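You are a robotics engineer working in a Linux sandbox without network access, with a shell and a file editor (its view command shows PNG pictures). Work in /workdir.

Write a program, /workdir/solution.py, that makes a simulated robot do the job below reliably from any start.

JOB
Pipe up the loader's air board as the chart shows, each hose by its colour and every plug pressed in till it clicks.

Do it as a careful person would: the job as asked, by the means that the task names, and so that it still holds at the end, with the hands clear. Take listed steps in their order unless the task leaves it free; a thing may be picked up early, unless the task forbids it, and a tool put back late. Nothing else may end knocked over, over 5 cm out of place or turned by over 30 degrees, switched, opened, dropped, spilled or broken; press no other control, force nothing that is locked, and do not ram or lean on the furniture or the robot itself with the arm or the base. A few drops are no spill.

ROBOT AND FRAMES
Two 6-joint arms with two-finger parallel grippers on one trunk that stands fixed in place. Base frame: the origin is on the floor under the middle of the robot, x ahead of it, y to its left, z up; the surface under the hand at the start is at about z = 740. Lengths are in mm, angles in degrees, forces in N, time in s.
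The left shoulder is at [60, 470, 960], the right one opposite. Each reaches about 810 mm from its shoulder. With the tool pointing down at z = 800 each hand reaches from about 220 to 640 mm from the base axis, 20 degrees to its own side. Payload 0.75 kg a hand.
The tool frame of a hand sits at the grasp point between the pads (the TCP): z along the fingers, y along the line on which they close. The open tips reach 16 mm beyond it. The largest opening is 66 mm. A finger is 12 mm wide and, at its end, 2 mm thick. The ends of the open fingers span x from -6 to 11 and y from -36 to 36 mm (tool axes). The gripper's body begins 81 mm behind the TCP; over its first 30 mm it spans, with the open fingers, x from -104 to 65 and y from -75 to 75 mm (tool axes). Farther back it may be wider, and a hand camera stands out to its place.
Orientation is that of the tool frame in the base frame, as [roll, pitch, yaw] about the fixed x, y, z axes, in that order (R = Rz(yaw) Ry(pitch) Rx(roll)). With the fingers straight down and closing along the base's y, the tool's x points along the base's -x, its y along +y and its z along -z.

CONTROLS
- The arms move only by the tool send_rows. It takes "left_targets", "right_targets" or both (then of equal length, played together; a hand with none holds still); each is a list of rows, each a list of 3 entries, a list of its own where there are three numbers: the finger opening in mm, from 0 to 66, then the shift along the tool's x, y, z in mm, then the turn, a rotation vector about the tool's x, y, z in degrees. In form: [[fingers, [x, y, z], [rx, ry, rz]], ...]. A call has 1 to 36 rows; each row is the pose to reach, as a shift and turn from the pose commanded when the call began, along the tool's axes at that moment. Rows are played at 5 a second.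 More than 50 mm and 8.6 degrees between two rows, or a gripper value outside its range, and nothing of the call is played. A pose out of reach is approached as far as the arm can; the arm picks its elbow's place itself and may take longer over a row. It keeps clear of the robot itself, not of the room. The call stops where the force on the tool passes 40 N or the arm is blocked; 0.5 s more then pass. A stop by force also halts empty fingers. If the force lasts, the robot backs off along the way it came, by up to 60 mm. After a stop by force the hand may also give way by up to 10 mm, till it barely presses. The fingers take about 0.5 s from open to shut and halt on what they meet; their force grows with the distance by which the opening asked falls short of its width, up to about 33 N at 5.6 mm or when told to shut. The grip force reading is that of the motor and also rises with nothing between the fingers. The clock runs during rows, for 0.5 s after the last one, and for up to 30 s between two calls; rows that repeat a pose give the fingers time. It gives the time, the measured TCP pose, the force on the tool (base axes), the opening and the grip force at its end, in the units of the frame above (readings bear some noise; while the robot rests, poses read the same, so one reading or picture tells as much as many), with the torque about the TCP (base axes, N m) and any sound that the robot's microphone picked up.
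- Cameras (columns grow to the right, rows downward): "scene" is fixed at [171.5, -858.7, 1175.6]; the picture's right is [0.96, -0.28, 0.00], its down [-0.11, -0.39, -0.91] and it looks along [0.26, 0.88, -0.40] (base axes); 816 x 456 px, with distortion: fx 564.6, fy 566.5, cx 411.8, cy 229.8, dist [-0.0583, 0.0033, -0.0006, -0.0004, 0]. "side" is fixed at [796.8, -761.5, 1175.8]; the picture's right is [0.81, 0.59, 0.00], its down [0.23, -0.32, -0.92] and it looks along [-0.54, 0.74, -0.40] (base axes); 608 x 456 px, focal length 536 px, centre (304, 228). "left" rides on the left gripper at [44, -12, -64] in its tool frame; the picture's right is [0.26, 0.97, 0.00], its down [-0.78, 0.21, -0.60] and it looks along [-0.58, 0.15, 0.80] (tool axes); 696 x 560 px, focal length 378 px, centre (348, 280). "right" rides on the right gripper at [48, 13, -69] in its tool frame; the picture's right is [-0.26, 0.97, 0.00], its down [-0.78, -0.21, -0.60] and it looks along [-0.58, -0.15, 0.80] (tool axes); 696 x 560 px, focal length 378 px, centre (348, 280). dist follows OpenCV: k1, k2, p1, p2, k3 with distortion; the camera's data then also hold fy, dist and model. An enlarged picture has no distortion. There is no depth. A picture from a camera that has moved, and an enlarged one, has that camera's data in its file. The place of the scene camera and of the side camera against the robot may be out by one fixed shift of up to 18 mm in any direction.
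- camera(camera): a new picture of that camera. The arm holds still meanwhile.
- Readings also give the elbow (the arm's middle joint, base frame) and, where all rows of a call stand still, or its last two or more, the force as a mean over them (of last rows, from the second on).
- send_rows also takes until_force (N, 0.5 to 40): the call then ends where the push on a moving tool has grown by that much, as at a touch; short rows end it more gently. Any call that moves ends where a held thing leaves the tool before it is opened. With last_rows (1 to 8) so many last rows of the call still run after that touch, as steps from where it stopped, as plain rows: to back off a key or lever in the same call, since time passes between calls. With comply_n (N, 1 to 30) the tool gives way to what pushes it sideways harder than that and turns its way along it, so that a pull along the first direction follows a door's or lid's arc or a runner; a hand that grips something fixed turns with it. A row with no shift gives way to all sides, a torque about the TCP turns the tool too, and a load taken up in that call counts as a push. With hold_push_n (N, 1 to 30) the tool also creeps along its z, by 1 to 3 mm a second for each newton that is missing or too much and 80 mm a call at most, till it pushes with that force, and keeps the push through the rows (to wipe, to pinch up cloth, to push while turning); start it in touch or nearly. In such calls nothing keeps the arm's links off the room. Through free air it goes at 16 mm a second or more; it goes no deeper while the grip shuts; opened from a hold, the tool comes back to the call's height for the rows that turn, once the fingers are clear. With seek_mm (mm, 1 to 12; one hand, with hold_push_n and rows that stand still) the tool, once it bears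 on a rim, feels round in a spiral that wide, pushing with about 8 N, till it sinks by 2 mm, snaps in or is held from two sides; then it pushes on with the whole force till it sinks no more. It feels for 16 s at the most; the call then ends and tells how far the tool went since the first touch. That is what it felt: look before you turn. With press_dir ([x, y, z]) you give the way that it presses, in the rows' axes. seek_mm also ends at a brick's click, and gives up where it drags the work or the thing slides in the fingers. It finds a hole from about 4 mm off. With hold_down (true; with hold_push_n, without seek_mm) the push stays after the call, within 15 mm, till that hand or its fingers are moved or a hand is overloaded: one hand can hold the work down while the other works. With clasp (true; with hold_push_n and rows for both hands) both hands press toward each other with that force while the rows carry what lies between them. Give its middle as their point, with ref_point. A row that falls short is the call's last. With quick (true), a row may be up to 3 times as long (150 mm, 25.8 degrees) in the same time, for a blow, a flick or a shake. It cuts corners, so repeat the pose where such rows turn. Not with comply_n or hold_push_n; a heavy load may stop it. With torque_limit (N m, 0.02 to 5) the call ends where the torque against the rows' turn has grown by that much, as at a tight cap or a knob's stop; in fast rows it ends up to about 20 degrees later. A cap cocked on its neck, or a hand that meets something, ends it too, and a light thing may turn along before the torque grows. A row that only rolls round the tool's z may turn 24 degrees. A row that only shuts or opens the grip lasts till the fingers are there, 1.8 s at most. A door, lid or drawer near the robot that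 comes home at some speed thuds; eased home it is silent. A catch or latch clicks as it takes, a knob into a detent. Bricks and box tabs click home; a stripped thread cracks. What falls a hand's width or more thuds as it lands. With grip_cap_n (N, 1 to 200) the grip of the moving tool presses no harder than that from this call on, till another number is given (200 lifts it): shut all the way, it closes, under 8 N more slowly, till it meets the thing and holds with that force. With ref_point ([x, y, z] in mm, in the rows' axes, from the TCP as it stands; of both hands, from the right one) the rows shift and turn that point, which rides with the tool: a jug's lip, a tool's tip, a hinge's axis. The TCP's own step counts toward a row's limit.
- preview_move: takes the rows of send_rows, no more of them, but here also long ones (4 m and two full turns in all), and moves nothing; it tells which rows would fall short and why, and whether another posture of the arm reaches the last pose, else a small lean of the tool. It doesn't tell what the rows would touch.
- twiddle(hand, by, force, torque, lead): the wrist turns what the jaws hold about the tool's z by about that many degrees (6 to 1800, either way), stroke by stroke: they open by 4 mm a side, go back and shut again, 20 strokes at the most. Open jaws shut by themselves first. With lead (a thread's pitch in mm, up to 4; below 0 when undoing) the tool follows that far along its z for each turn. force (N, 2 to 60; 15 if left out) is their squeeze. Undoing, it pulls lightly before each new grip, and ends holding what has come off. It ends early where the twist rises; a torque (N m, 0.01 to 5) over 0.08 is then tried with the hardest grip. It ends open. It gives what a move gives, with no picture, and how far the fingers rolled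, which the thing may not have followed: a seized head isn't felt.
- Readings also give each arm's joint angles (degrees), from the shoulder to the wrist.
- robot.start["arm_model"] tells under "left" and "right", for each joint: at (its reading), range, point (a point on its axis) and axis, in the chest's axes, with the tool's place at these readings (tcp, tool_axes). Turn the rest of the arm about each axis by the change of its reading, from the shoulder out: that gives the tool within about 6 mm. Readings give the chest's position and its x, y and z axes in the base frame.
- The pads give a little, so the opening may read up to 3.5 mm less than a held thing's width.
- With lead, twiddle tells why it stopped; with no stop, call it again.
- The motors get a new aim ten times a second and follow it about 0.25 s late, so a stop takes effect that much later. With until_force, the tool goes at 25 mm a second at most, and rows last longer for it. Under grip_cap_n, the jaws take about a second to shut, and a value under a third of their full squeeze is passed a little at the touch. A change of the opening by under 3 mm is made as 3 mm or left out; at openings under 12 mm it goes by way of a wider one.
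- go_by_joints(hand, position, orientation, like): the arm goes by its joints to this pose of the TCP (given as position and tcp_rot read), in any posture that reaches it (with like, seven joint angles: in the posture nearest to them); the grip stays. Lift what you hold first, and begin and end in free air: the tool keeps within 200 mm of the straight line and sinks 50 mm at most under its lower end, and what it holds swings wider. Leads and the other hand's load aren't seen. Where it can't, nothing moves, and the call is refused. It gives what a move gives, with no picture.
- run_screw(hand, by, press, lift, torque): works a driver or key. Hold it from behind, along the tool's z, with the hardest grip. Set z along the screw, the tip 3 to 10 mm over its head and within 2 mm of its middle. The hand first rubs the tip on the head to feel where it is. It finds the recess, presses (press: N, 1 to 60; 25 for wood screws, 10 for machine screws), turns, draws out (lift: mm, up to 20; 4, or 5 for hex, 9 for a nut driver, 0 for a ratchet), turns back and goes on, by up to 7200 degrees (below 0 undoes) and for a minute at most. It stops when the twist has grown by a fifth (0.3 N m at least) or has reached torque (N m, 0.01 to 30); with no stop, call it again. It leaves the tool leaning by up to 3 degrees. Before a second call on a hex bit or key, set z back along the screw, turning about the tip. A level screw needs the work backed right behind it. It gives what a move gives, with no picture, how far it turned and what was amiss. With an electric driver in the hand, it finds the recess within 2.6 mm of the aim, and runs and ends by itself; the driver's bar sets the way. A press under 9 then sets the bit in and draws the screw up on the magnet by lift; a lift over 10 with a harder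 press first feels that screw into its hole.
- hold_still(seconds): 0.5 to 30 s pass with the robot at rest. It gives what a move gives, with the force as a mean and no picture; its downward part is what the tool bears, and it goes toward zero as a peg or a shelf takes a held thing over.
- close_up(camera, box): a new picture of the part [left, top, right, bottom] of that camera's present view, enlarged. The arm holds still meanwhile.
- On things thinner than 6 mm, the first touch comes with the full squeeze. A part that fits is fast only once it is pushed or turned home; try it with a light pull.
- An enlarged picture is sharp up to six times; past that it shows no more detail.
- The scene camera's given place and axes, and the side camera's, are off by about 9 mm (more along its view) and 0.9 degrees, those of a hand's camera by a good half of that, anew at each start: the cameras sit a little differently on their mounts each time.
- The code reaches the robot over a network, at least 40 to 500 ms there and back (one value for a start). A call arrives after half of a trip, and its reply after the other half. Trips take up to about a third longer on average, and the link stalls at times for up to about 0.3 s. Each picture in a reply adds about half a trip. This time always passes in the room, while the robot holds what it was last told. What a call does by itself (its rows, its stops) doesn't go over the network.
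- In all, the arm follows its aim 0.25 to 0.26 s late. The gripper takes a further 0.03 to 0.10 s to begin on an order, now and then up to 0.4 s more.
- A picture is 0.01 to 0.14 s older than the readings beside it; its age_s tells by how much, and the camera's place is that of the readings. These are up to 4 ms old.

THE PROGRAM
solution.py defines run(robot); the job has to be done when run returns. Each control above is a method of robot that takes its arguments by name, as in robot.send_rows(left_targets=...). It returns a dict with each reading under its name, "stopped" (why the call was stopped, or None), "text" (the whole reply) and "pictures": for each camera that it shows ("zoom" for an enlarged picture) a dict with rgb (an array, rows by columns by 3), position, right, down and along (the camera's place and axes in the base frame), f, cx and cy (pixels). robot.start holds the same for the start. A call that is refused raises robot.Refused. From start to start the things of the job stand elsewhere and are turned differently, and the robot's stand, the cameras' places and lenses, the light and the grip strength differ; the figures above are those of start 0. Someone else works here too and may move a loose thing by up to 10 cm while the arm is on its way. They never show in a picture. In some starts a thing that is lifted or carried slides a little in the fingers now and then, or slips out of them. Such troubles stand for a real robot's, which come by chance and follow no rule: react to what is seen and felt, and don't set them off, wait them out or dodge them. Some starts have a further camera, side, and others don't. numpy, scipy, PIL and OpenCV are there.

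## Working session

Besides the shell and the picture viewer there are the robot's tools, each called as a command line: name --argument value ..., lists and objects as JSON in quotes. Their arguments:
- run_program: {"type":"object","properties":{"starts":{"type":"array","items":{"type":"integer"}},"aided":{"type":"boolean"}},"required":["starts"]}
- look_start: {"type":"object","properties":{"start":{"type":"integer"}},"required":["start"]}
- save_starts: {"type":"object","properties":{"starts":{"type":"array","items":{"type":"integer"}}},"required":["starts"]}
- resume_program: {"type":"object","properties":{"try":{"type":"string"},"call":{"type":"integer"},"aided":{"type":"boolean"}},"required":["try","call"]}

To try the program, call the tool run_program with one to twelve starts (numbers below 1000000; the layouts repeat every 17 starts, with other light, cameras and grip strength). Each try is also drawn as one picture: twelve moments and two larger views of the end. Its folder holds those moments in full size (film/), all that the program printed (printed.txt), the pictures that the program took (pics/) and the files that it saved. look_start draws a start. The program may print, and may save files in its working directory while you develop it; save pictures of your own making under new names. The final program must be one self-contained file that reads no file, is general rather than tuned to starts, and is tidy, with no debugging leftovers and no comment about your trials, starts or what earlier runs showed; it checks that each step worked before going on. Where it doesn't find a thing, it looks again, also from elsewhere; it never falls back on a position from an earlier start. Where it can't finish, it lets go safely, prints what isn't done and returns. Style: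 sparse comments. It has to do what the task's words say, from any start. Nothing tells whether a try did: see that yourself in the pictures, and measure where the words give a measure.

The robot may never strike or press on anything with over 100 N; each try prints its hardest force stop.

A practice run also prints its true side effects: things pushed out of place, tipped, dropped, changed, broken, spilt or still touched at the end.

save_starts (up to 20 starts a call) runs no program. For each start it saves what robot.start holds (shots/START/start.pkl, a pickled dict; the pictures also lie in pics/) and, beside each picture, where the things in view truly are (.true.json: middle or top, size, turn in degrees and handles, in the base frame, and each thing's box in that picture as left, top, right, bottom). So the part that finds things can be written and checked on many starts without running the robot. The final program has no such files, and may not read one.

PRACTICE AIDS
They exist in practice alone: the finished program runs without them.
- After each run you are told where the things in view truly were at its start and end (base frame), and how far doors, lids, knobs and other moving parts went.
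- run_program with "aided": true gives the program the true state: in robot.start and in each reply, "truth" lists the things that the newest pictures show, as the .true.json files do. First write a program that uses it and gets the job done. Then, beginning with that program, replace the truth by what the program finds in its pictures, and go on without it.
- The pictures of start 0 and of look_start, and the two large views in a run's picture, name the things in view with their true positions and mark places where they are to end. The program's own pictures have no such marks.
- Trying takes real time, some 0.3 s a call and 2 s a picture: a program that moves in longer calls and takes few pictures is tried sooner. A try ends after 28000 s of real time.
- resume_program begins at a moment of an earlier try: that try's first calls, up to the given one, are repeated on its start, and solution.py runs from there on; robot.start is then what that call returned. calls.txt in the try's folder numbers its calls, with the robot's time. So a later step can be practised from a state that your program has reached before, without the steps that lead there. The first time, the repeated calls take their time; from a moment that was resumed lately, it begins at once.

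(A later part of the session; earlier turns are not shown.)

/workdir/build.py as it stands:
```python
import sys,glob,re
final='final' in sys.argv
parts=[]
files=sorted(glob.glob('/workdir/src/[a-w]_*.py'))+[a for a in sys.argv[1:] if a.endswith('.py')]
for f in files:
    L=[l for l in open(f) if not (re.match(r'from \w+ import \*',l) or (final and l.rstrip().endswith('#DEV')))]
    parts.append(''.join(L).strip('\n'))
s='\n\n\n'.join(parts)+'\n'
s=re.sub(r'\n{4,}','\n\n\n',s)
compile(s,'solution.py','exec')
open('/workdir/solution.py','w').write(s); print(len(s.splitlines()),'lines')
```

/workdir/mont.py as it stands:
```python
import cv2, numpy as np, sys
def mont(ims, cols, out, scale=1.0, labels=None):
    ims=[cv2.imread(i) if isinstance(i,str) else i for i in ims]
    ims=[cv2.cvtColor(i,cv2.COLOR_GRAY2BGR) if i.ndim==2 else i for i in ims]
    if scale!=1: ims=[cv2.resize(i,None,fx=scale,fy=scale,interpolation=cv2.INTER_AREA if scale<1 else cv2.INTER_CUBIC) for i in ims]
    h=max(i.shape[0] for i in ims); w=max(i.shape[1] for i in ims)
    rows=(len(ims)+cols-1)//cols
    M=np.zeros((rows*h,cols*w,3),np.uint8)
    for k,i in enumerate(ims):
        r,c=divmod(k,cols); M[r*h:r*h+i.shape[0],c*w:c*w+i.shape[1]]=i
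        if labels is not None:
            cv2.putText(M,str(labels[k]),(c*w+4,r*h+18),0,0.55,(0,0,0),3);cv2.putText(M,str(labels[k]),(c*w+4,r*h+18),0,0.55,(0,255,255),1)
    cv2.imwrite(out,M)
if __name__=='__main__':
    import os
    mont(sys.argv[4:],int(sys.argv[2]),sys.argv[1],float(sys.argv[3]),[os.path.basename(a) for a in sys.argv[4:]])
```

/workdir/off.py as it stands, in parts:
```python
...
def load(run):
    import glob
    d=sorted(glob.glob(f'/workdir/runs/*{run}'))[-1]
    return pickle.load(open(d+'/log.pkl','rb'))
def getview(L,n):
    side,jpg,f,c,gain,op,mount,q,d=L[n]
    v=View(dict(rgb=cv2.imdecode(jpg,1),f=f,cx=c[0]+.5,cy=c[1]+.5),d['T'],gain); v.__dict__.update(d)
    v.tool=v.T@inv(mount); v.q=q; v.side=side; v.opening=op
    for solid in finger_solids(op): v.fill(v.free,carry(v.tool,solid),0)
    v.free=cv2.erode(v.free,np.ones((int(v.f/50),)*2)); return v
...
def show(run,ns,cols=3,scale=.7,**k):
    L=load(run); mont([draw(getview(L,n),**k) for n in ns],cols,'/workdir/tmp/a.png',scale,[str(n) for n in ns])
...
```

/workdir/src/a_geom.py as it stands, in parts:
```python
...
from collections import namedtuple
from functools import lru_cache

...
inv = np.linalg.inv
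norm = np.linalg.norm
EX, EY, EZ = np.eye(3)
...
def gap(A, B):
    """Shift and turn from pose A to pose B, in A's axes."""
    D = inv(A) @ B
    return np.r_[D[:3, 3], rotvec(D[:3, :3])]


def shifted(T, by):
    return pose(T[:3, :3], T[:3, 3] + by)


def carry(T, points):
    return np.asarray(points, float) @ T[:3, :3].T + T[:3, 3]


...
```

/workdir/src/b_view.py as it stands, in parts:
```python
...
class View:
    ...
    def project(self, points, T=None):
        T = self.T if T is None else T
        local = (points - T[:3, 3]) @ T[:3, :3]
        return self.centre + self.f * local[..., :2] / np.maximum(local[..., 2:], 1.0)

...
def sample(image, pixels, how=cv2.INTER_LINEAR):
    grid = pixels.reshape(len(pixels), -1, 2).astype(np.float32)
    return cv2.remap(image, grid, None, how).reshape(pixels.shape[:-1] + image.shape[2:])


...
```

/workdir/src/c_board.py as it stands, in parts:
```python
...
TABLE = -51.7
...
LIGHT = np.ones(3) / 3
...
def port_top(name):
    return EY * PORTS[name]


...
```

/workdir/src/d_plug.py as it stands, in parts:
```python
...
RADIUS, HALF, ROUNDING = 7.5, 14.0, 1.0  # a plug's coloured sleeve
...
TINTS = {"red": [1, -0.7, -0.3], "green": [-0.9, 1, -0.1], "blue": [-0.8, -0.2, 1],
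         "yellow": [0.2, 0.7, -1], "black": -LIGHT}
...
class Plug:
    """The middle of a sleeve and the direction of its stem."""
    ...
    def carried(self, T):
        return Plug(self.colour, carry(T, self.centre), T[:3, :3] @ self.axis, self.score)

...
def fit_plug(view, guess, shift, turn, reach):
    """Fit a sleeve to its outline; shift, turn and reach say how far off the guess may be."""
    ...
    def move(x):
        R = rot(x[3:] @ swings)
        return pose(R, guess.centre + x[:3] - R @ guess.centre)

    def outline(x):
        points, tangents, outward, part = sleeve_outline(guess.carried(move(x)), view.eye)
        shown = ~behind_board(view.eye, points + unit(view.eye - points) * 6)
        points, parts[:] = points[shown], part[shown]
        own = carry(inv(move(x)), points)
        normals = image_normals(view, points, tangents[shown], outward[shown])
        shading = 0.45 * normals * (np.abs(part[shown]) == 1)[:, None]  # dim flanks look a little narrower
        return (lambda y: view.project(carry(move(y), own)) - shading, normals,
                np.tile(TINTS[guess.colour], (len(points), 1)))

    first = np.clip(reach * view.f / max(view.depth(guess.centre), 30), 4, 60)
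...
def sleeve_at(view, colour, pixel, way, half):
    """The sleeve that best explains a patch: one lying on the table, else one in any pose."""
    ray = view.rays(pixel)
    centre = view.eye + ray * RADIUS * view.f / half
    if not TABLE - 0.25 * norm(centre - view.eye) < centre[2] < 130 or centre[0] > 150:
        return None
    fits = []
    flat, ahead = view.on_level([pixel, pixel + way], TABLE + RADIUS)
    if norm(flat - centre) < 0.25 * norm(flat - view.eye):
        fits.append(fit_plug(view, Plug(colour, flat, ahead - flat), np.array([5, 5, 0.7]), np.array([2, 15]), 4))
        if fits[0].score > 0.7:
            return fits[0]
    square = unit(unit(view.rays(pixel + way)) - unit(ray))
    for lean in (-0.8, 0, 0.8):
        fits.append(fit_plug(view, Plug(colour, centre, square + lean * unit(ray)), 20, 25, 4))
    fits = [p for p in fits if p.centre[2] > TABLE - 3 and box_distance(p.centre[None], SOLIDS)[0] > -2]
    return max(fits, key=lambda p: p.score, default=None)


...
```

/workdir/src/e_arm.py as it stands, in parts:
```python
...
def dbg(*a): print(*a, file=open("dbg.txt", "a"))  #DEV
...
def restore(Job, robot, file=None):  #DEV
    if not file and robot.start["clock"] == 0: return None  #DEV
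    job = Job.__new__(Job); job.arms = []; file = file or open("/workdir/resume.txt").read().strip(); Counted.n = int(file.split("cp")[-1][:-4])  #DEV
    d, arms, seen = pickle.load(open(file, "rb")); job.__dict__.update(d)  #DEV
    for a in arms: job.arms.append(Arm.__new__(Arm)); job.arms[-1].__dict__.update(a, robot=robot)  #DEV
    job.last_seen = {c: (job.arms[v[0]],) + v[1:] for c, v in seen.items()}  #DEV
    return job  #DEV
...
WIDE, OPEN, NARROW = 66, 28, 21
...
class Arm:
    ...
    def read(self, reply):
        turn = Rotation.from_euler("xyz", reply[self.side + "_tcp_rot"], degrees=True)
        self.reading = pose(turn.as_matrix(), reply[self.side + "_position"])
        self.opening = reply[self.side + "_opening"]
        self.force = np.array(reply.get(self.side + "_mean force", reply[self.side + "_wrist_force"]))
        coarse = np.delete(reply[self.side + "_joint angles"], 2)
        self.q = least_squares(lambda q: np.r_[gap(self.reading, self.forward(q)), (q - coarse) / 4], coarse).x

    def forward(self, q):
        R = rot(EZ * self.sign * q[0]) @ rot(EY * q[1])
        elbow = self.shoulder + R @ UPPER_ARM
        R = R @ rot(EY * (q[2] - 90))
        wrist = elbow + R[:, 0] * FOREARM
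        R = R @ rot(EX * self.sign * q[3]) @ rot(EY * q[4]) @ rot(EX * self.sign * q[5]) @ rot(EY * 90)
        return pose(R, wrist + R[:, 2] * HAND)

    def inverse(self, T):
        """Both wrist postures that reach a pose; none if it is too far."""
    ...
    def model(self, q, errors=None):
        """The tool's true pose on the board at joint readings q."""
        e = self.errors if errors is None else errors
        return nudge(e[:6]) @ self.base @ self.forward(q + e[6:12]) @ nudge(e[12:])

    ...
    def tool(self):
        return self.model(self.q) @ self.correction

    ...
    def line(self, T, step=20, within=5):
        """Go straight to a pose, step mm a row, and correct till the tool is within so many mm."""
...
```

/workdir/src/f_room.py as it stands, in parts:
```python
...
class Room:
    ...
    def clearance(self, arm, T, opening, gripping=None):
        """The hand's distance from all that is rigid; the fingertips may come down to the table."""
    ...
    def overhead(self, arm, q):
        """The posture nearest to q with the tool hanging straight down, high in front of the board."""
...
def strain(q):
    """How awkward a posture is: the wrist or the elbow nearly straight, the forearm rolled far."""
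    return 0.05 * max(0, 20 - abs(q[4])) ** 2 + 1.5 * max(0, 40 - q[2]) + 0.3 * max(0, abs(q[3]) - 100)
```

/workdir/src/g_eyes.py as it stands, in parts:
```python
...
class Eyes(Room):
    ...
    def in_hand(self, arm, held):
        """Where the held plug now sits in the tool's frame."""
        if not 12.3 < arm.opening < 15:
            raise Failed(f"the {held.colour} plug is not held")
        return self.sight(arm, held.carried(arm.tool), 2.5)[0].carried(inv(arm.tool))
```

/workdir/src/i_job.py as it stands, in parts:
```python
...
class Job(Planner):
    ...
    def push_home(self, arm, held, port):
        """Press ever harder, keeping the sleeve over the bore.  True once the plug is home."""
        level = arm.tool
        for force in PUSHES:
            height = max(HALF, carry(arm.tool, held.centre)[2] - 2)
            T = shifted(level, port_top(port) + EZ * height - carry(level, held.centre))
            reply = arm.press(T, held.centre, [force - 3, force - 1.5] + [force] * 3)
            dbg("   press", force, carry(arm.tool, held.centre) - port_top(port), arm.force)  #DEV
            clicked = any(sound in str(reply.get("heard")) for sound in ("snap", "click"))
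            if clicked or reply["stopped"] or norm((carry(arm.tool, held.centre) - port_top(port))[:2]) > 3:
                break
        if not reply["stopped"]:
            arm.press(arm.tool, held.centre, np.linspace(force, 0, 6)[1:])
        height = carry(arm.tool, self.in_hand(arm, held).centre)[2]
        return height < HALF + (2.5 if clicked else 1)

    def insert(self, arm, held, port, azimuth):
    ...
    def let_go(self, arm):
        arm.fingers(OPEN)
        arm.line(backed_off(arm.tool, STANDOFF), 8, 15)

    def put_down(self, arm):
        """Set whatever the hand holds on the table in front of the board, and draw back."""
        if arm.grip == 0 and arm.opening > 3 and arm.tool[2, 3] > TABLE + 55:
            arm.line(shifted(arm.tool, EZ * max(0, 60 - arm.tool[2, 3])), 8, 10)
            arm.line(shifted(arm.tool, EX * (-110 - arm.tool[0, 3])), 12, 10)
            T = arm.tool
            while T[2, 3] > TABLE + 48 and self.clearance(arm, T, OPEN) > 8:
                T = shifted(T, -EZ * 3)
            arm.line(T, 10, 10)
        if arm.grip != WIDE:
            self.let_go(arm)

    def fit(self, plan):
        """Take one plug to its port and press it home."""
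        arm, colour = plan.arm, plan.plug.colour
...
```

View /workdir/tmp/a.png

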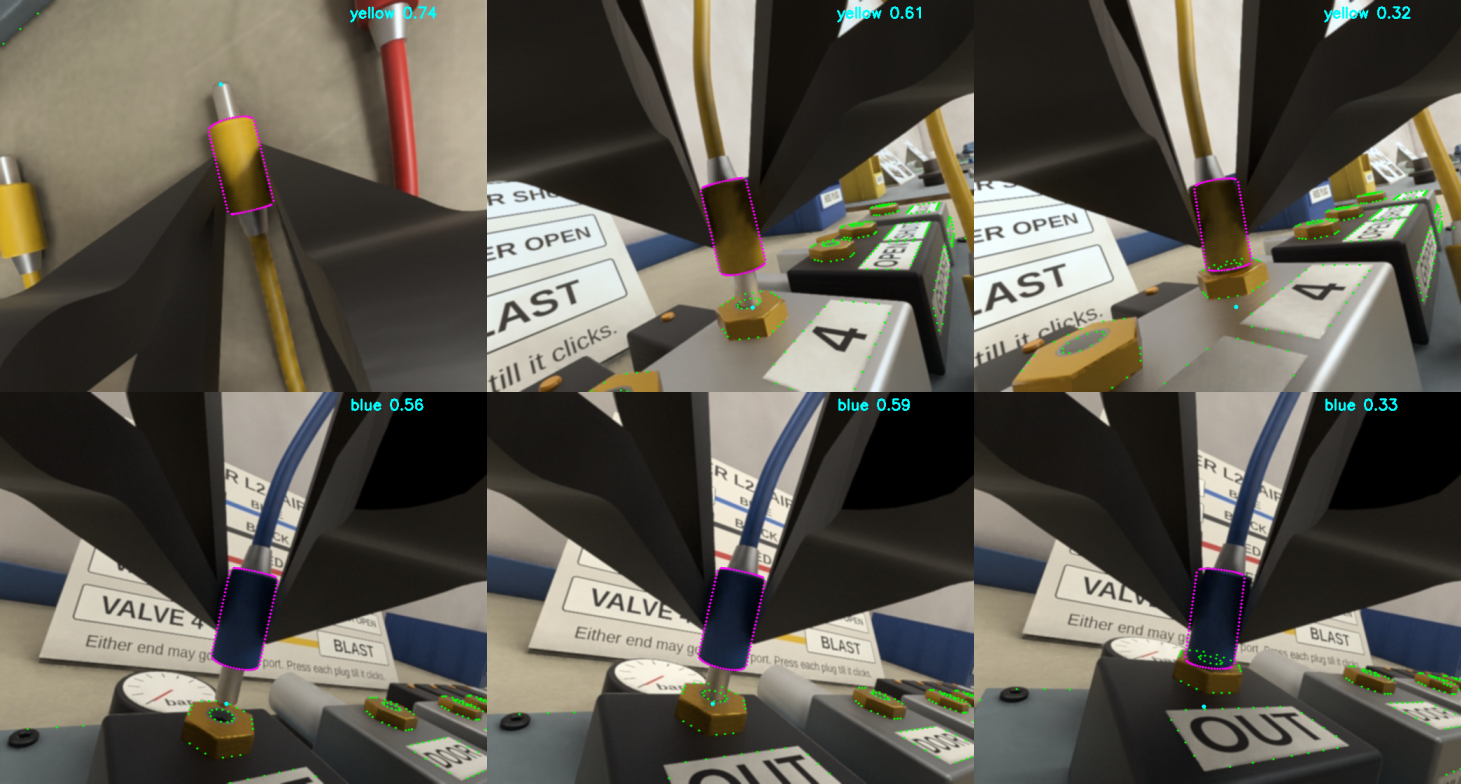

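```bash
cd /workdir && python3 - <<'EOF'
p='src/d_plug.py'; s=open(p).read()
s=s.replace('''        return (lambda y: view.project(carry(move(y), own)) - shading, normals,
                np.tile(TINTS[guess.colour], (len(points), 1)))
''','''        light = sample(view.rgb, view.project(points - 2.5 * outward[shown])) @ LIGHT
        shade = np.clip((75 - light) / 60, 0, 0.7) * (guess.colour != "black")  # in shadow darkness outdoes colour
        return (lambda y: view.project(carry(move(y), own)) - shading, normals,
                TINTS[guess.colour] - np.outer(shade, LIGHT))
''').replace('''        points, parts[:] = points[shown], part[shown]
''','''        points, parts[:] = points[shown], part[shown]
        if not shown.any():
            return None, [], None
''')
s=s.replace('''        if fits[0].score > 0.7:
            return fits[0]
''','''        if fits[0].score > 0.7:
            return fits[0]
        fits[0].score *= 1.15
''')
open(p,'w').write(s)
p='src/i_job.py'; s=open(p).read()
s=s.replace('''        height = carry(arm.tool, self.in_hand(arm, held).centre)[2]
        return height < HALF + (2.5 if clicked else 1)
''','''        if clicked and carry(arm.tool, held.centre)[2] < HALF + 2.5:
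            return True
        return norm(carry(arm.tool, self.in_hand(arm, held).centre) - port_top(port) - EZ * HALF) < 1.5
''')
s=s.replace('''        if arm.grip == 0 and arm.opening > 3 and arm.tool[2, 3] > TABLE + 55:
            arm.line(shifted(arm.tool, EZ * max(0, 60 - arm.tool[2, 3])), 8, 10)
            arm.line(shifted(arm.tool, EX * (-110 - arm.tool[0, 3])), 12, 10)
            T = arm.tool
            while T[2, 3] > TABLE + 48 and self.clearance(arm, T, OPEN) > 8:
                T = shifted(T, -EZ * 3)
            arm.line(T, 10, 10)
        if arm.grip != WIDE:
            self.let_go(arm)
''','''        if arm.grip == 0 and arm.opening > 3 and arm.tool[2, 3] > TABLE + 55:
            with suppress(Failed):
                arm.line(shifted(arm.tool, EZ * max(0, 60 - arm.tool[2, 3])), 5, 10)
                arm.line(shifted(arm.tool, EX * (-110 - arm.tool[0, 3])), 12, 10)
                T = arm.tool
                while T[2, 3] > TABLE + 48 and self.clearance(arm, T, OPEN) > 8:
                    T = shifted(T, -EZ * 3)
                arm.line(T, 10, 10)
        if arm.grip != WIDE:
            with suppress(Failed):
                self.let_go(arm)
''')
open(p,'w').write(s)
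p='src/a_geom.py'; s=open(p).read()
s=s.replace('from functools','from contextlib import suppress\nfrom functools'); open(p,'w').write(s)
p='src/f_room.py'; s=open(p).read()
s=s.replace('1.5 * max(0, 40 - q[2])','0.06 * max(0, 70 - q[2]) ** 2'); open(p,'w').write(s)
EOF
python3 build.py; grep swing runs/017_start1/dbg.txt | tail -1; python3 - <<'EOF'
from off import *
for r in ('017_start1','017_start9'):
    L=load(r); print(L[-1][-2])
    for n in (-9,-8,-5,-3,-2,-1):
        v=getview(L,n); p=Plug(*v.plugs[0]); p2=fit_plug(v,p,3,8,4); print(p.carried(inv(v.tool)),p2.carried(inv(v.tool)),p2.tip)
EOF
```

```text
1324 lines
   swing right [ 58.6  38.   72.6 -55.2  83.  110.1] [ 0.3  0.3 -0.2  0.5 -0.   0.1]
[ 52.5  58.4  58.7 -58.7  75.3 111.6]
<yellow [ 2.9 -0.3 13.5] [83  0 56] 0.69> <yellow [ 2.9 -0.3 13.7] [84  1 55] 0.64> [-124.1  -39.4  -44.2]
<yellow [ 3.  -0.2 13. ] [82 -2 57] 0.74> <yellow [ 3.  -0.2 12.9] [82 -3 58] 0.74> [-124.3  -39.5  -44.5]
<yellow [ 2.8 -0.3 13.4] [83 -3 56] 0.68> <yellow [ 2.9 -0.2 13.3] [83 -3 56] 0.73> [  0.8 -90.4   4.3]
<yellow [ 2.8 -0.3 13.5] [83 -2 56] 0.56> <yellow [ 2.9 -0.2 13.2] [83 -3 56] 0.72> [  0.7 -89.6   1.2]
<yellow [ 2.8 -0.2 13.4] [83 -2 56] 0.61> <yellow [ 2.9 -0.2 13.2] [82 -2 57] 0.76> [ -0.7 -90.7  -1.2]
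<yellow [ 1.1 -1.5 15.8] [87  7 50] 0.32> <yellow [ 2.2 -0.3 14.1] [84 -2 54] 0.50> [  0.1 -90.3 -13. ]
[  3.6  30.1 119.8 -55.3 -33.6  29.7]
<blue [ 3.   0.2 11.2] [81  1 58] 0.63> <blue [ 3.1  0.1 11.3] [83  1 56] 0.89> [  0.9 269.7   5.9]
<blue [ 2.9  0.2 11.3] [82  0 58] 0.56> <blue [ 3.1  0.1 11.3] [83  1 56] 0.89> [  0.9 269.2   3.3]
<blue [ 3.   0.2 11.3] [81  1 58] 0.57> <blue [ 3.1  0.1 11.3] [83  1 56] 0.88> [ -1.  268.6   1.2]
<blue [ 2.9  0.2 11.6] [82  0 57] 0.60> <blue [ 3.1  0.2 11.4] [83  1 56] 0.88> [ -0.7 269.6  -1. ]
<blue [ 2.9  0.1 11.5] [82  1 57] 0.59> <blue [ 3.1  0.1 11.3] [83  1 56] 0.87> [  0.5 269.8  -2.5]
<blue [ 3.1  1.3 11.6] [84 -9 54] 0.33> <blue [ 3.1  1.  11.5] [84 -8 54] 0.36> [ -3.2 270.2 -12.9]
```

run_program --starts '[1,9]'

```text
start 1: the program ran to its end; ended at 839 s after 479 calls; force stops 0; side effects: none; picture: runs/018_start1/film.png
truly, at the start (base frame, mm): blue air hose middle [301.0, 120.0, 744.0]; blue hose plug middle [394.0, 172.0, 747.0], turned -88.0 degrees; blue hose plug middle [397.0, 76.0, 747.0], turned -88.0 degrees; black air hose middle [331.0, 286.0, 744.0]; black hose plug middle [431.0, 322.0, 747.0], turned -97.0 degrees; black hose plug middle [419.0, 227.0, 747.0], turned -97.0 degrees; red air hose middle [314.0, -162.0, 744.0]; red hose plug middle [418.0, -144.0, 747.0], turned -107.0 degrees; red hose plug middle [390.0, -236.0, 747.0], turned -107.0 degrees; green air hose middle [278.0, -358.0, 744.0]; green hose plug middle [383.0, -351.0, 747.0], turned -113.0 degrees; green hose plug middle [346.0, -439.0, 747.0], turned -113.0 degrees; yellow air hose middle [307.0, -14.0, 744.0]; yellow hose plug middle [411.0, 10.0, 747.0], turned -104.0 degrees; yellow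 hose plug middle [387.0, -84.0, 747.0], turned -104.0 degrees
truly, at the end (base frame, mm): blue air hose middle [538.0, 128.0, 891.0]; blue hose plug middle [535.0, 40.0, 804.0], turned 63.0 degrees; blue hose plug middle [535.0, 220.0, 804.0], turned 39.0 degrees; black air hose middle [536.0, 60.0, 896.0]; black hose plug middle [534.0, -5.0, 804.0], turned 48.0 degrees; black hose plug middle [535.0, 125.0, 804.0], turned 51.0 degrees; red air hose middle [537.0, -151.0, 886.0]; red hose plug middle [535.0, -254.0, 804.0], turned 124.0 degrees; red hose plug middle [535.0, -50.0, 804.0], turned 108.0 degrees; green air hose middle [531.0, -153.0, 897.0]; green hose plug middle [534.0, -210.0, 804.0], turned 117.0 degrees; green hose plug middle [535.0, -95.0, 804.0], turned 109.0 degrees; yellow air hose middle [543.0, -232.0, 889.0]; yellow hose plug middle [535.0, -329.0, 804.0], turned 142.0 degrees; yellow hose plug middle [535.0, -140.0, 804.0], turned 108.0 degrees
open: []

start 9: the program ran to its end; ended at 1003 s after 528 calls; force stops 0; side effects: none; picture: runs/018_start9/film.png
truly, at the start (base frame, mm): blue air hose middle [284.0, 75.0, 746.0]; blue hose plug middle [352.0, 146.0, 747.0], turned -73.0 degrees; blue hose plug middle [388.0, 81.0, 748.0], turned -62.0 degrees; black air hose middle [338.0, 416.0, 744.0]; black hose plug middle [432.0, 466.0, 747.0], turned -89.0 degrees; black hose plug middle [433.0, 370.0, 747.0], turned -89.0 degrees; red air hose middle [328.0, -142.0, 749.0]; red hose plug middle [413.0, -92.0, 747.0], turned -79.0 degrees; red hose plug middle [431.0, -186.0, 747.0], turned -80.0 degrees; green air hose middle [257.0, -202.0, 744.0]; green hose plug middle [362.0, -192.0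, 747.0], turned -112.0 degrees; green hose plug middle [327.0, -281.0, 747.0], turned -112.0 degrees; yellow air hose middle [303.0, 66.0, 744.0]; yellow hose plug middle [409.0, 102.0, 747.0], turned -100.0 degrees; yellow hose plug middle [377.0, -21.0, 747.0], turned -115.0 degrees
truly, at the end (base frame, mm): blue air hose middle [542.0, 227.0, 890.0]; blue hose plug middle [535.0, 140.0, 804.0], turned 50.0 degrees; blue hose plug middle [535.0, 319.0, 804.0], turned 55.0 degrees; black air hose middle [533.0, 160.0, 896.0]; black hose plug middle [535.0, 95.0, 804.0], turned 53.0 degrees; black hose plug middle [535.0, 225.0, 804.0], turned 50.0 degrees; red air hose middle [540.0, -59.0, 884.0]; red hose plug middle [535.0, -154.0, 804.0], turned 141.0 degrees; red hose plug middle [535.0, 49.0, 804.0], turned 139.0 degrees; green air hose middle [534.0, -53.0, 897.0]; green hose plug middle [535.0, -110.0, 804.0], turned 108.0 degrees; green hose plug middle [535.0, 5.0, 804.0], turned 115.0 degrees; yellow air hose middle [543.0, -137.0, 889.0]; yellow hose plug middle [535.0, -230.0, 804.0], turned 75.0 degrees; yellow hose plug middle [535.0, -41.0, 804.0], turned 42.0 degrees
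Setback: the yellow plug is not where it was.
Setback: the yellow plug is not where it was.
Setback: there is no clear way for the hand.
open: []
```

```bash
cd /workdir; cat > sm.sh <<'EOF'
for r in /workdir/runs/$1*; do echo "== $r"; grep '^PLAN\|^!!\|^SEATED\|found\|stopped' $r/dbg.txt | sed 's/(the readings.*one.}//; s/{.stopped.: .stopped//; s/  */ /g' | cut -c1-150; done
EOF
sh sm.sh 018
```

```text
== /workdir/runs/018_start1
PLAN left <black [-118.5 277.4 -44.2] [ 99 -12 0] 0.80> cost 11 slant 55 port DOOR az -40 [ 56.6 -6.8 -82.1] [ 45.8 19.5 131.2 -84.6 22.1 -57.2]
SEATED DOOR
 found [<black [ -0.6 175.5 13.5] [ 12 1 -99] 0.80>, <black [-57.6 121.8 -26.9] [ 2 22 -97] 0.64>]
PLAN left <black [-57.6 121.8 -26.9] [ 2 22 -97] 0.64> cost 7 slant 55 port 1 az -15 [ 81.4 -4.2 -57.9] [ 60.5 40.9 97.6 -81.7 45.2 111.1]
SEATED 1
PLAN right <yellow [-126.9 59.8 -43.4] [ 91 -22 -35] 0.77> cost 13 slant 55 port BLAST az 40 [ 29.4 10.5 -95. ] [ 59.8 45.3 70.6 -14.9 50.2 -95.5]
SEATED BLAST
 found [<yellow [ -65.3 -246.1 -24.5] [ 19 -36 -91] 0.79>]
PLAN right <yellow [ -65.3 -246.1 -24.5] [ 19 -36 -91] 0.79> cost 10 slant 55 port 4 az 0 [ 84.5 15.8 -51.1] [ 35.8 26.4 145.1 27.4 -52.4 -34.9]
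SEATED 4
PLAN left <blue [-140.6 124.8 -40.3] [100 3 6] 0.86> cost 24 slant 63 port OUT az -40 [ 51.4 -17.1 -84. ] [ 59.3 29.3 108.5 -51. 27.3 -68.7]
SEATED OUT
 found [<blue [-64.6 223. -24.6] [ 22 13 -97] 0.80>, <blue [ 2.1 271.6 13. ] [ 14 1 -99] 0.75>]
PLAN left <blue [-64.6 223. -24.6] [ 22 13 -97] 0.80> cost 14 slant 55 port P az -25 [ 66.2 -54.6 -51.4] [ 31.7 28.9 133.8 -5.9 -41. -13. ]
SEATED P
PLAN right <red [-119.1 -93.6 -44.4] [ 95 -31 3] 0.86> cost 10 slant 55 port SHUT az 40 [ 56.5 -18.3 -80.4] [ 61.7 34.4 101.8 -50.7 48.1 -66.6]
SEATED SHUT
 found [<red [ -64.3 -149.1 -21.8] [ 12 -25 -96] 0.78>, <red [ 4. -207.3 13.2] [ -2 5 -100] 0.62>]
PLAN right <red [ -64.3 -149.1 -21.8] [ 12 -25 -96] 0.78> cost 6 slant 55 port 2 az 0 [ 86.4 4.6 -50.2] [ 54.8 31.5 126.7 65.1 -49. -43.3]
SEATED 2
!! change_posture
PLAN right <green [-154.3 -300.3 -44.4] [ 92 -40 1] 0.82> cost 87 slant 63 port OPEN az 20 [ 42.6 -18.6 -88.6] [ 39.9 12. 139.3 -59.6 27.9 -65.8]
SEATED OPEN
 found [<green [ 3. -161.8 12.5] [ 11 -1 -99] 0.71>, <green [ -57.6 -105.4 -25.6] [ -2 -33 -94] 0.70>]
PLAN right <green [ -57.6 -105.4 -25.6] [ -2 -33 -94] 0.70> cost 6 slant 55 port 3 az 0 [ 80.1 -11.6 -58.8] [ 59.1 36.4 107.1 -82.8 48.1 107.1]
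SEATED 3
== /workdir/runs/018_start9
PLAN left <blue [-149.5 29.3 -44.4] [88 48 3] 0.84> cost 10 slant 55 port OUT az -40 [ 52.1 28.5 -80.4] [ 66.2 45.1 79.7 -35.1 66.9 -68.3]
SEATED OUT
 found [<blue [ 3.2 271.8 12.6] [ 2 -2 -100] 0.77>, <blue [-60.7 213.9 -24.3] [ 6 24 -97] 0.77>]
PLAN left <blue [-60.7 213.9 -24.3] [ 6 24 -97] 0.77> cost 4 slant 55 port P az 0 [ 85. 12.6 -51.1] [ 48.8 30.8 129.1 76. -49.8 -43. ]
SEATED P
PLAN left <black [-104.6 320.2 -44.2] [100 2 -1] 0.83> cost 10 slant 55 port DOOR az -40 [ 56.7 1.3 -82.3] [ 22.7 13.2 143.7 63.5 -14.9 139. ]
SEATED DOOR
 found [<black [ 1.2 175.9 13.1] [ 8 1 -100] 0.80>, <black [-58.3 122.5 -26.7] [ 4 23 -97] 0.65>, <black [ 29.7 121.3 -44. ] [-100 1 0] 0.65>]
PLAN left <black [-58.3 122.5 -26.7] [ 4 23 -97] 0.65> cost 4 slant 55 port 1 az 0 [ 83.7 4. -54.5] [ 55. 34.5 116. -94.1 48.1 124. ]
SEATED 1
PLAN left <yellow [-160.1 -69.7 -44.3] [ 94 -34 -1] 0.89> cost 26 slant 63 port 4 az -40 [ 42.2 -15.5 -89.3] [ 63.7 40.5 83.3 -24. 41.5 -120.4]
SEATED 4
 found [<yellow [ -64.5 -134.9 -23.6] [ 18 22 -96] 0.75>]
PLAN right <yellow [ -64.5 -134.9 -23.6] [ 18 22 -96] 0.75> cost 10 slant 55 port BLAST az -5 [ 80.3 -30.2 -51.4] [ 65.6 52. 76.8 -64.5 70.3 144.1]
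!! FAILED the yellow plug is not where it was
 found [<yellow [ -68.4 -123.8 -24.1] [ 29 23 -93] 0.77>]
PLAN right <yellow [ -68.4 -123.8 -24.1] [ 29 23 -93] 0.77> cost 86 slant 48 port BLAST az -10 [ 72.1 -36.9 -58.6] [ 65.1 55.5 65.1 -54.9 76. 144.7]
!! FAILED the yellow plug is not where it was
 found [<yellow [-64.5 -95.9 -28.8] [ 17 60 -78] 0.77>]
PLAN right <yellow [-64.5 -95.9 -28.8] [ 17 60 -78] 0.77> cost 74 slant 55 port BLAST az 0 [ 83.2 -0.9 -55.5] [ 64.5 45.7 89.5 103.1 -49. -8.1]
SEATED BLAST
PLAN right <red [-124.5 -142.7 -43.5] [ 90 28 -35] 0.80> cost 10 slant 55 port SHUT az 40 [ 22. 15.8 -96.3] [ 48.1 31.1 96.9 -3. 37.4 -141.6]
!! retry insertion
SEATED SHUT
 found [<red [ -3.7 -204.5 14.8] [ 12 -1 -99] 0.77>, <red [ -66.5 -173.9 -23.7] [ 23 -27 -93] 0.73>]
PLAN right <red [ -66.5 -173.9 -23.7] [ 23 -27 -93] 0.73> cost 17 slant 55 port 2 az 35 [ 77.5 34.6 -52.9] [ 50.6 31.8 123.8 41. -36.6 -41.4]
SEATED 2
!! FAILED there is no clear way for the hand
PLAN right <green [-176.1 -242.7 -44.3] [ 93 -37 -1] 0.81> cost 243 slant 63 port OPEN az 20 [ 41.2 -16.5 -89.6] [ 58.8 24. 115.4 -38.2 44. -67.6]
SEATED OPEN
 found [<green [ -0.9 -160.4 13.8] [ 16 -3 -99] 0.77>, <green [-49.7 -96.5 -17.4] [ -6 -31 -95] 0.75>]
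PLAN left <green [-49.7 -96.5 -17.4] [ -6 -31 -95] 0.75> cost 29 slant 55 port 3 az 0 [ 78.2 -27. -56.2] [ 61.4 48.2 80.9 -79.9 36.6 128.7]
SEATED 3
```

View /workdir/runs/018_start9/film.png

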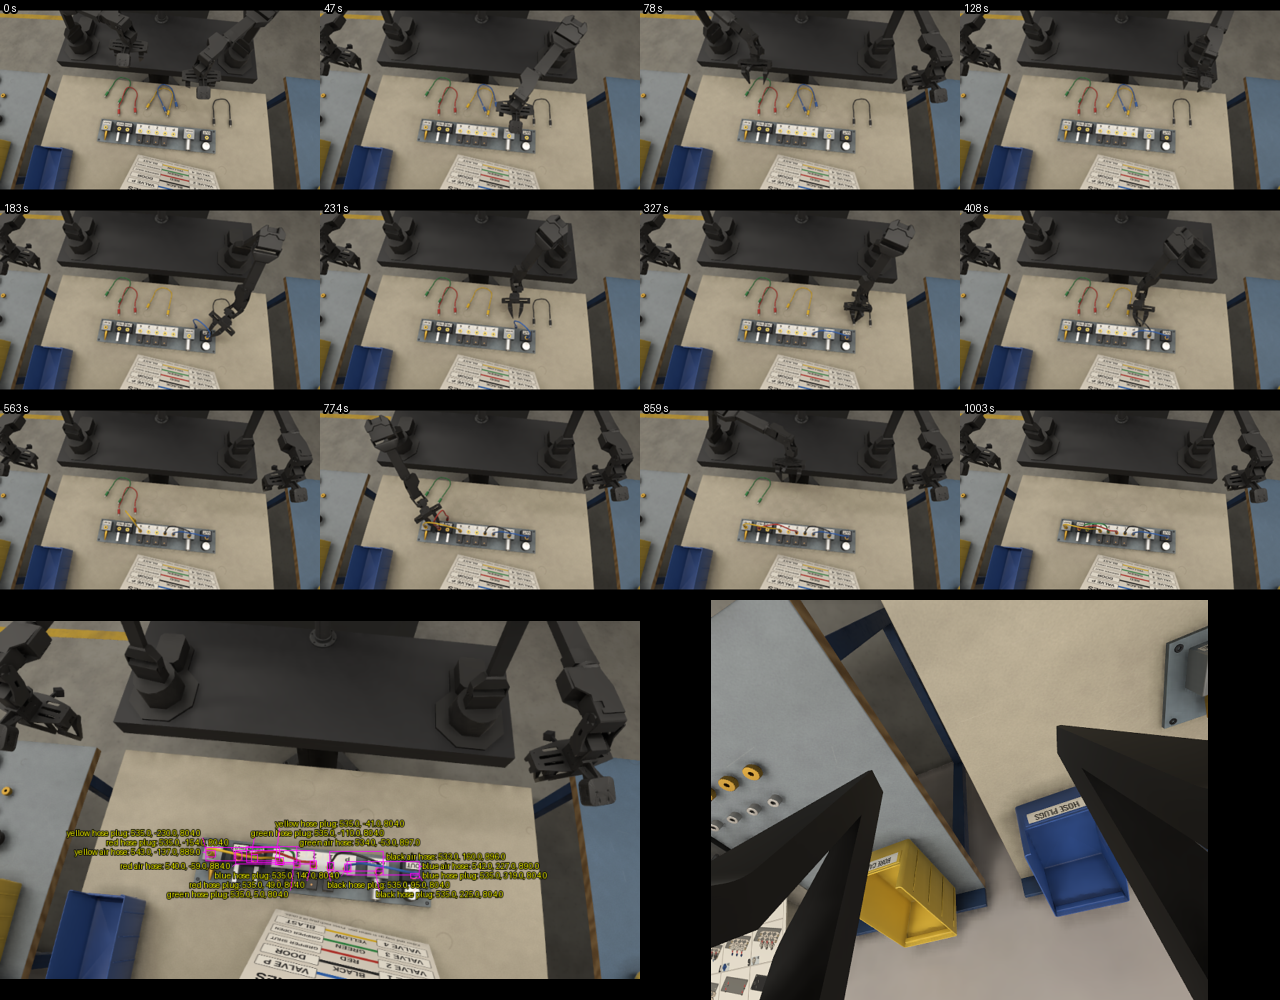

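```bash
cd /workdir && cp -r src src_v1; grep -B9 'FAILED' runs/018_start9/dbg.txt | cut -c1-150; grep -B32 'retry ins' runs/018_start9/dbg.txt | grep 'tip\|press\|reply'; grep -B3 -A1 'change_post' runs/018_start1/dbg.txt | cut -c1-150; du -sh runs/018_start9; ls runs/018_start9/pics/*.png | wc -l
```

```text
   swing left [ 63.7  51.1  57.9 -28.1  50.4  57.2] [ 0.   0.3 -0.1 -0.3  0.3  0.1]
   look 79 left met 0.55 [ 0.1  0.8 -0.   0.2  0.  -0. ]
   found [<yellow [ -64.5 -134.9  -23.6] [ 18  22 -96] 0.75>]
PLAN right <yellow [ -64.5 -134.9  -23.6] [ 18  22 -96] 0.75> cost 10 slant 55 port BLAST az -5 [ 80.3 -30.2 -51.4] [ 65.6  52.   76.8 -64.5  70.3 144
   swing left [53.6 41.  40.1  4.5 99.6 30.1] [ 0.1  0.2 -0.3 -0.1 -0.   0.1]
   swing left [-10. -12. 100.   0.  90.   0.] [-0.7 -1.1  0.4  0.8 -0.3 -0.6]
   swing right [ 65.6  52.   76.8 -64.5  70.3 144.1] [-0.3 -0.1 -0.2 -0.3  0.   0.2]
   look 80 right met 0.53 [-0.1  0.1  0.3  0.1 -0.  -0. ]
   sight 80 <yellow [ -67.3 -130.3  -15.3] [  -4    4 -100] 0.27> <yellow [ 4.   3.  52.8] [ 84 -28  46] 0.27>
!! FAILED the yellow plug is not where it was
--
   swing left [ 63.7  51.1  57.9 -28.1  50.4  57.2] [ 0.2  0.3  0.3 -0.4  0.5  0.1]
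   look 81 left met 0.53 [-0.2  0.6  0.1  0.1  0.  -0. ]
   found [<yellow [ -68.4 -123.8  -24.1] [ 29  23 -93] 0.77>]
PLAN right <yellow [ -68.4 -123.8  -24.1] [ 29  23 -93] 0.77> cost 86 slant 48 port BLAST az -10 [ 72.1 -36.9 -58.6] [ 65.1  55.5  65.1 -54.9  76.  14
   swing left [ 55.   51.7  19.9   4.5 109.1  31. ] [ 0.4  0.3  1.7 -0.7 -1.4  0.5]
   swing left [-10. -12. 100.   0.  90.   0.] [-1.1 -1.1  0.3  1.  -0.6 -0.9]
   swing right [ 65.1  55.5  65.1 -54.9  76.  144.7] [-0.   0.3 -0.1  0.   0.2 -0.4]
   look 82 right met 0.47 [ 0.2  0.1 -0.3  0.  -0.  -0.1]
   sight 82 <yellow [ -69.5 -126.5  -24.6] [ 17  21 -96] 0.10> <yellow [ 1.9 -1.3 62.3] [79 -9 61] 0.10>
!! FAILED the yellow plug is not where it was
--
   press 6 [ 0.8  0.7 23.2] [-2.  -5.2  9.7]
   press 9 [ 0.  -0.4 20.6] [3.4 2.1 7.8]
   press 14 [ 0.1 -0.2 18.7] [ 0.6  1.6 14.8]
   press 19 [ 0.1  0.1 17.8] [ 3.7  7.4 18.6]
   reply 832.5 {'heard': 'snap'} [ 2.3  2.6 20.4]
   press 23 [-0.7 -0.7 13.8] [ 2.3  2.6 20.4]
   follow 838.3 7 [ 1 -1  1 -1  1  1] [ -16   80  -29  124   35 -120] [ 0.1 -0.3 -7.6]
SEATED 2
checkpoint 436
!! FAILED there is no clear way for the hand
   tip [-1.8  3.2 12.2] [-10.   -5.    5.1]
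   tip [-0.   1.4  6.7] [-5.1 -1.6  5. ]
   tip [-0.3  1.   2. ] [-0.3  0.4  5.3]
   tip [-0.9  1.6  1.5] [-0.8  1.3  4.3]
   tip [-1.2  0.3  0.3] [-3.3 -0.5  4. ]
   tip [-0.6  1.3 -0.1] [-9.8 -5.   5.4]
   tip [-0.4  1.3 -0.2] [-1.6  0.6  3.4]
   tip [ 0.   0.2 -0.7] [0.7 2.6 3.4]
SEATED 2
checkpoint 393
   swing right [54.4 35.3 50.5 -0.2 93.5 51.1] [  3.3   7.3  20.3  83.4 -95.  -95.6]
!! change_posture
   swing right [  10.5  -36.8  141.9  -12.6   48.4 -156. ] [-0.5 -0.9  0.5  0.   0.4  0. ]
105M	runs/018_start9
162
```

```bash
cd /workdir && python3 - <<'EOF'
from off import *
show('018_start9',[79,80,82],3,.7)
j=restore(Job,None,'/workdir/runs/018_start1/cp393.pkl'); a=j.arms[1]; print(a.q)
K=pickle.load(open('/workdir/runs/018_start1/k.pkl','rb'))
i=[i for i,k in enumerate(K) if np.allclose(k[1],a.q)][0]
for k in K[i:i+4]: print(k[1],gap(a.forward(k[1]),k[2]),a.inverse(k[2]))
j=restore(Job,None,'/workdir/runs/018_start9/cp436.pkl'); a=j.arms[1]; up=j.overhead(a,a.q); print(a.q,up)
for p in np.linspace(a.q,up,8): T=a.model(p); print(T[:3,3],T[:3,2],j.clearance(a,T,28))
EOF
```

```text
[ 59.   45.6  80.6 105.3 -49.3 -73.1]
[ 59.   45.6  80.6 105.3 -49.3 -73.1] [-15.7  -0.2 -11.7  -1.   -0.7   1.5] [array([ 59.1,  43. ,  81.7, -74.7,  49. , 107.4]), array([ 59.1,  43. ,  81.7, 105.3, -49. , -72.6])]
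[ 57.6  42.5  70.8  83.1  -1.4 -44.5] [  -9.3  -30.8 -196.6   46.4   45.3   13.5] [array([54.3, 33.3, 50.6, -0. , 93.9, 51.5]), array([  54.3,   33.3,   50.6,  180. ,  -93.9, -128.5])]
[   9.9  -37.8  142.4  -12.5   48.8 -156.1] [ 1.  -0.2 -4.1  0.3  1.2  0.2] [array([  10.1,  -39. ,  142.7,  -12.6,   48.7, -155.8]), array([ 10.1, -39. , 142.7, 167.4, -48.7,  24.2])]
[  10.   -37.8  142.5  -12.5   48.8 -156. ] [ 1.1 -0.2 -4.3  0.4  1.2  0.2] [array([  10.1,  -39. ,  142.7,  -12.6,   48.7, -155.8]), array([ 10.1, -39. , 142.7, 167.4, -48.7,  24.2])]
[  51.4   45.6   75.7  127.3  -13.9 -115.2] [ 56.2  51.7  20.    1.5 109.   21.5]
[-36.9 -26.8  50.2] [ 0.6  0.5 -0.6] 26.818622770719912
[-49.5  52.9 125.1] [ 0.5  0.8 -0.4] 27.5
[-97.3 104.3 179.6] [ 0.3  0.9 -0.3] 27.5
[-154.2  121.9  202.3] [-0.   0.9 -0.3] 27.5
[-194.9  108.   198. ] [-0.2  0.8 -0.5] 27.5
[-206.5   69.2  184.2] [-0.3  0.6 -0.8] 27.5
[-192.6   13.5  180.7] [-0.2  0.3 -0.9] 27.5
[-170.5  -51.7  200. ] [ 0.  0. -1.] 27.5
```

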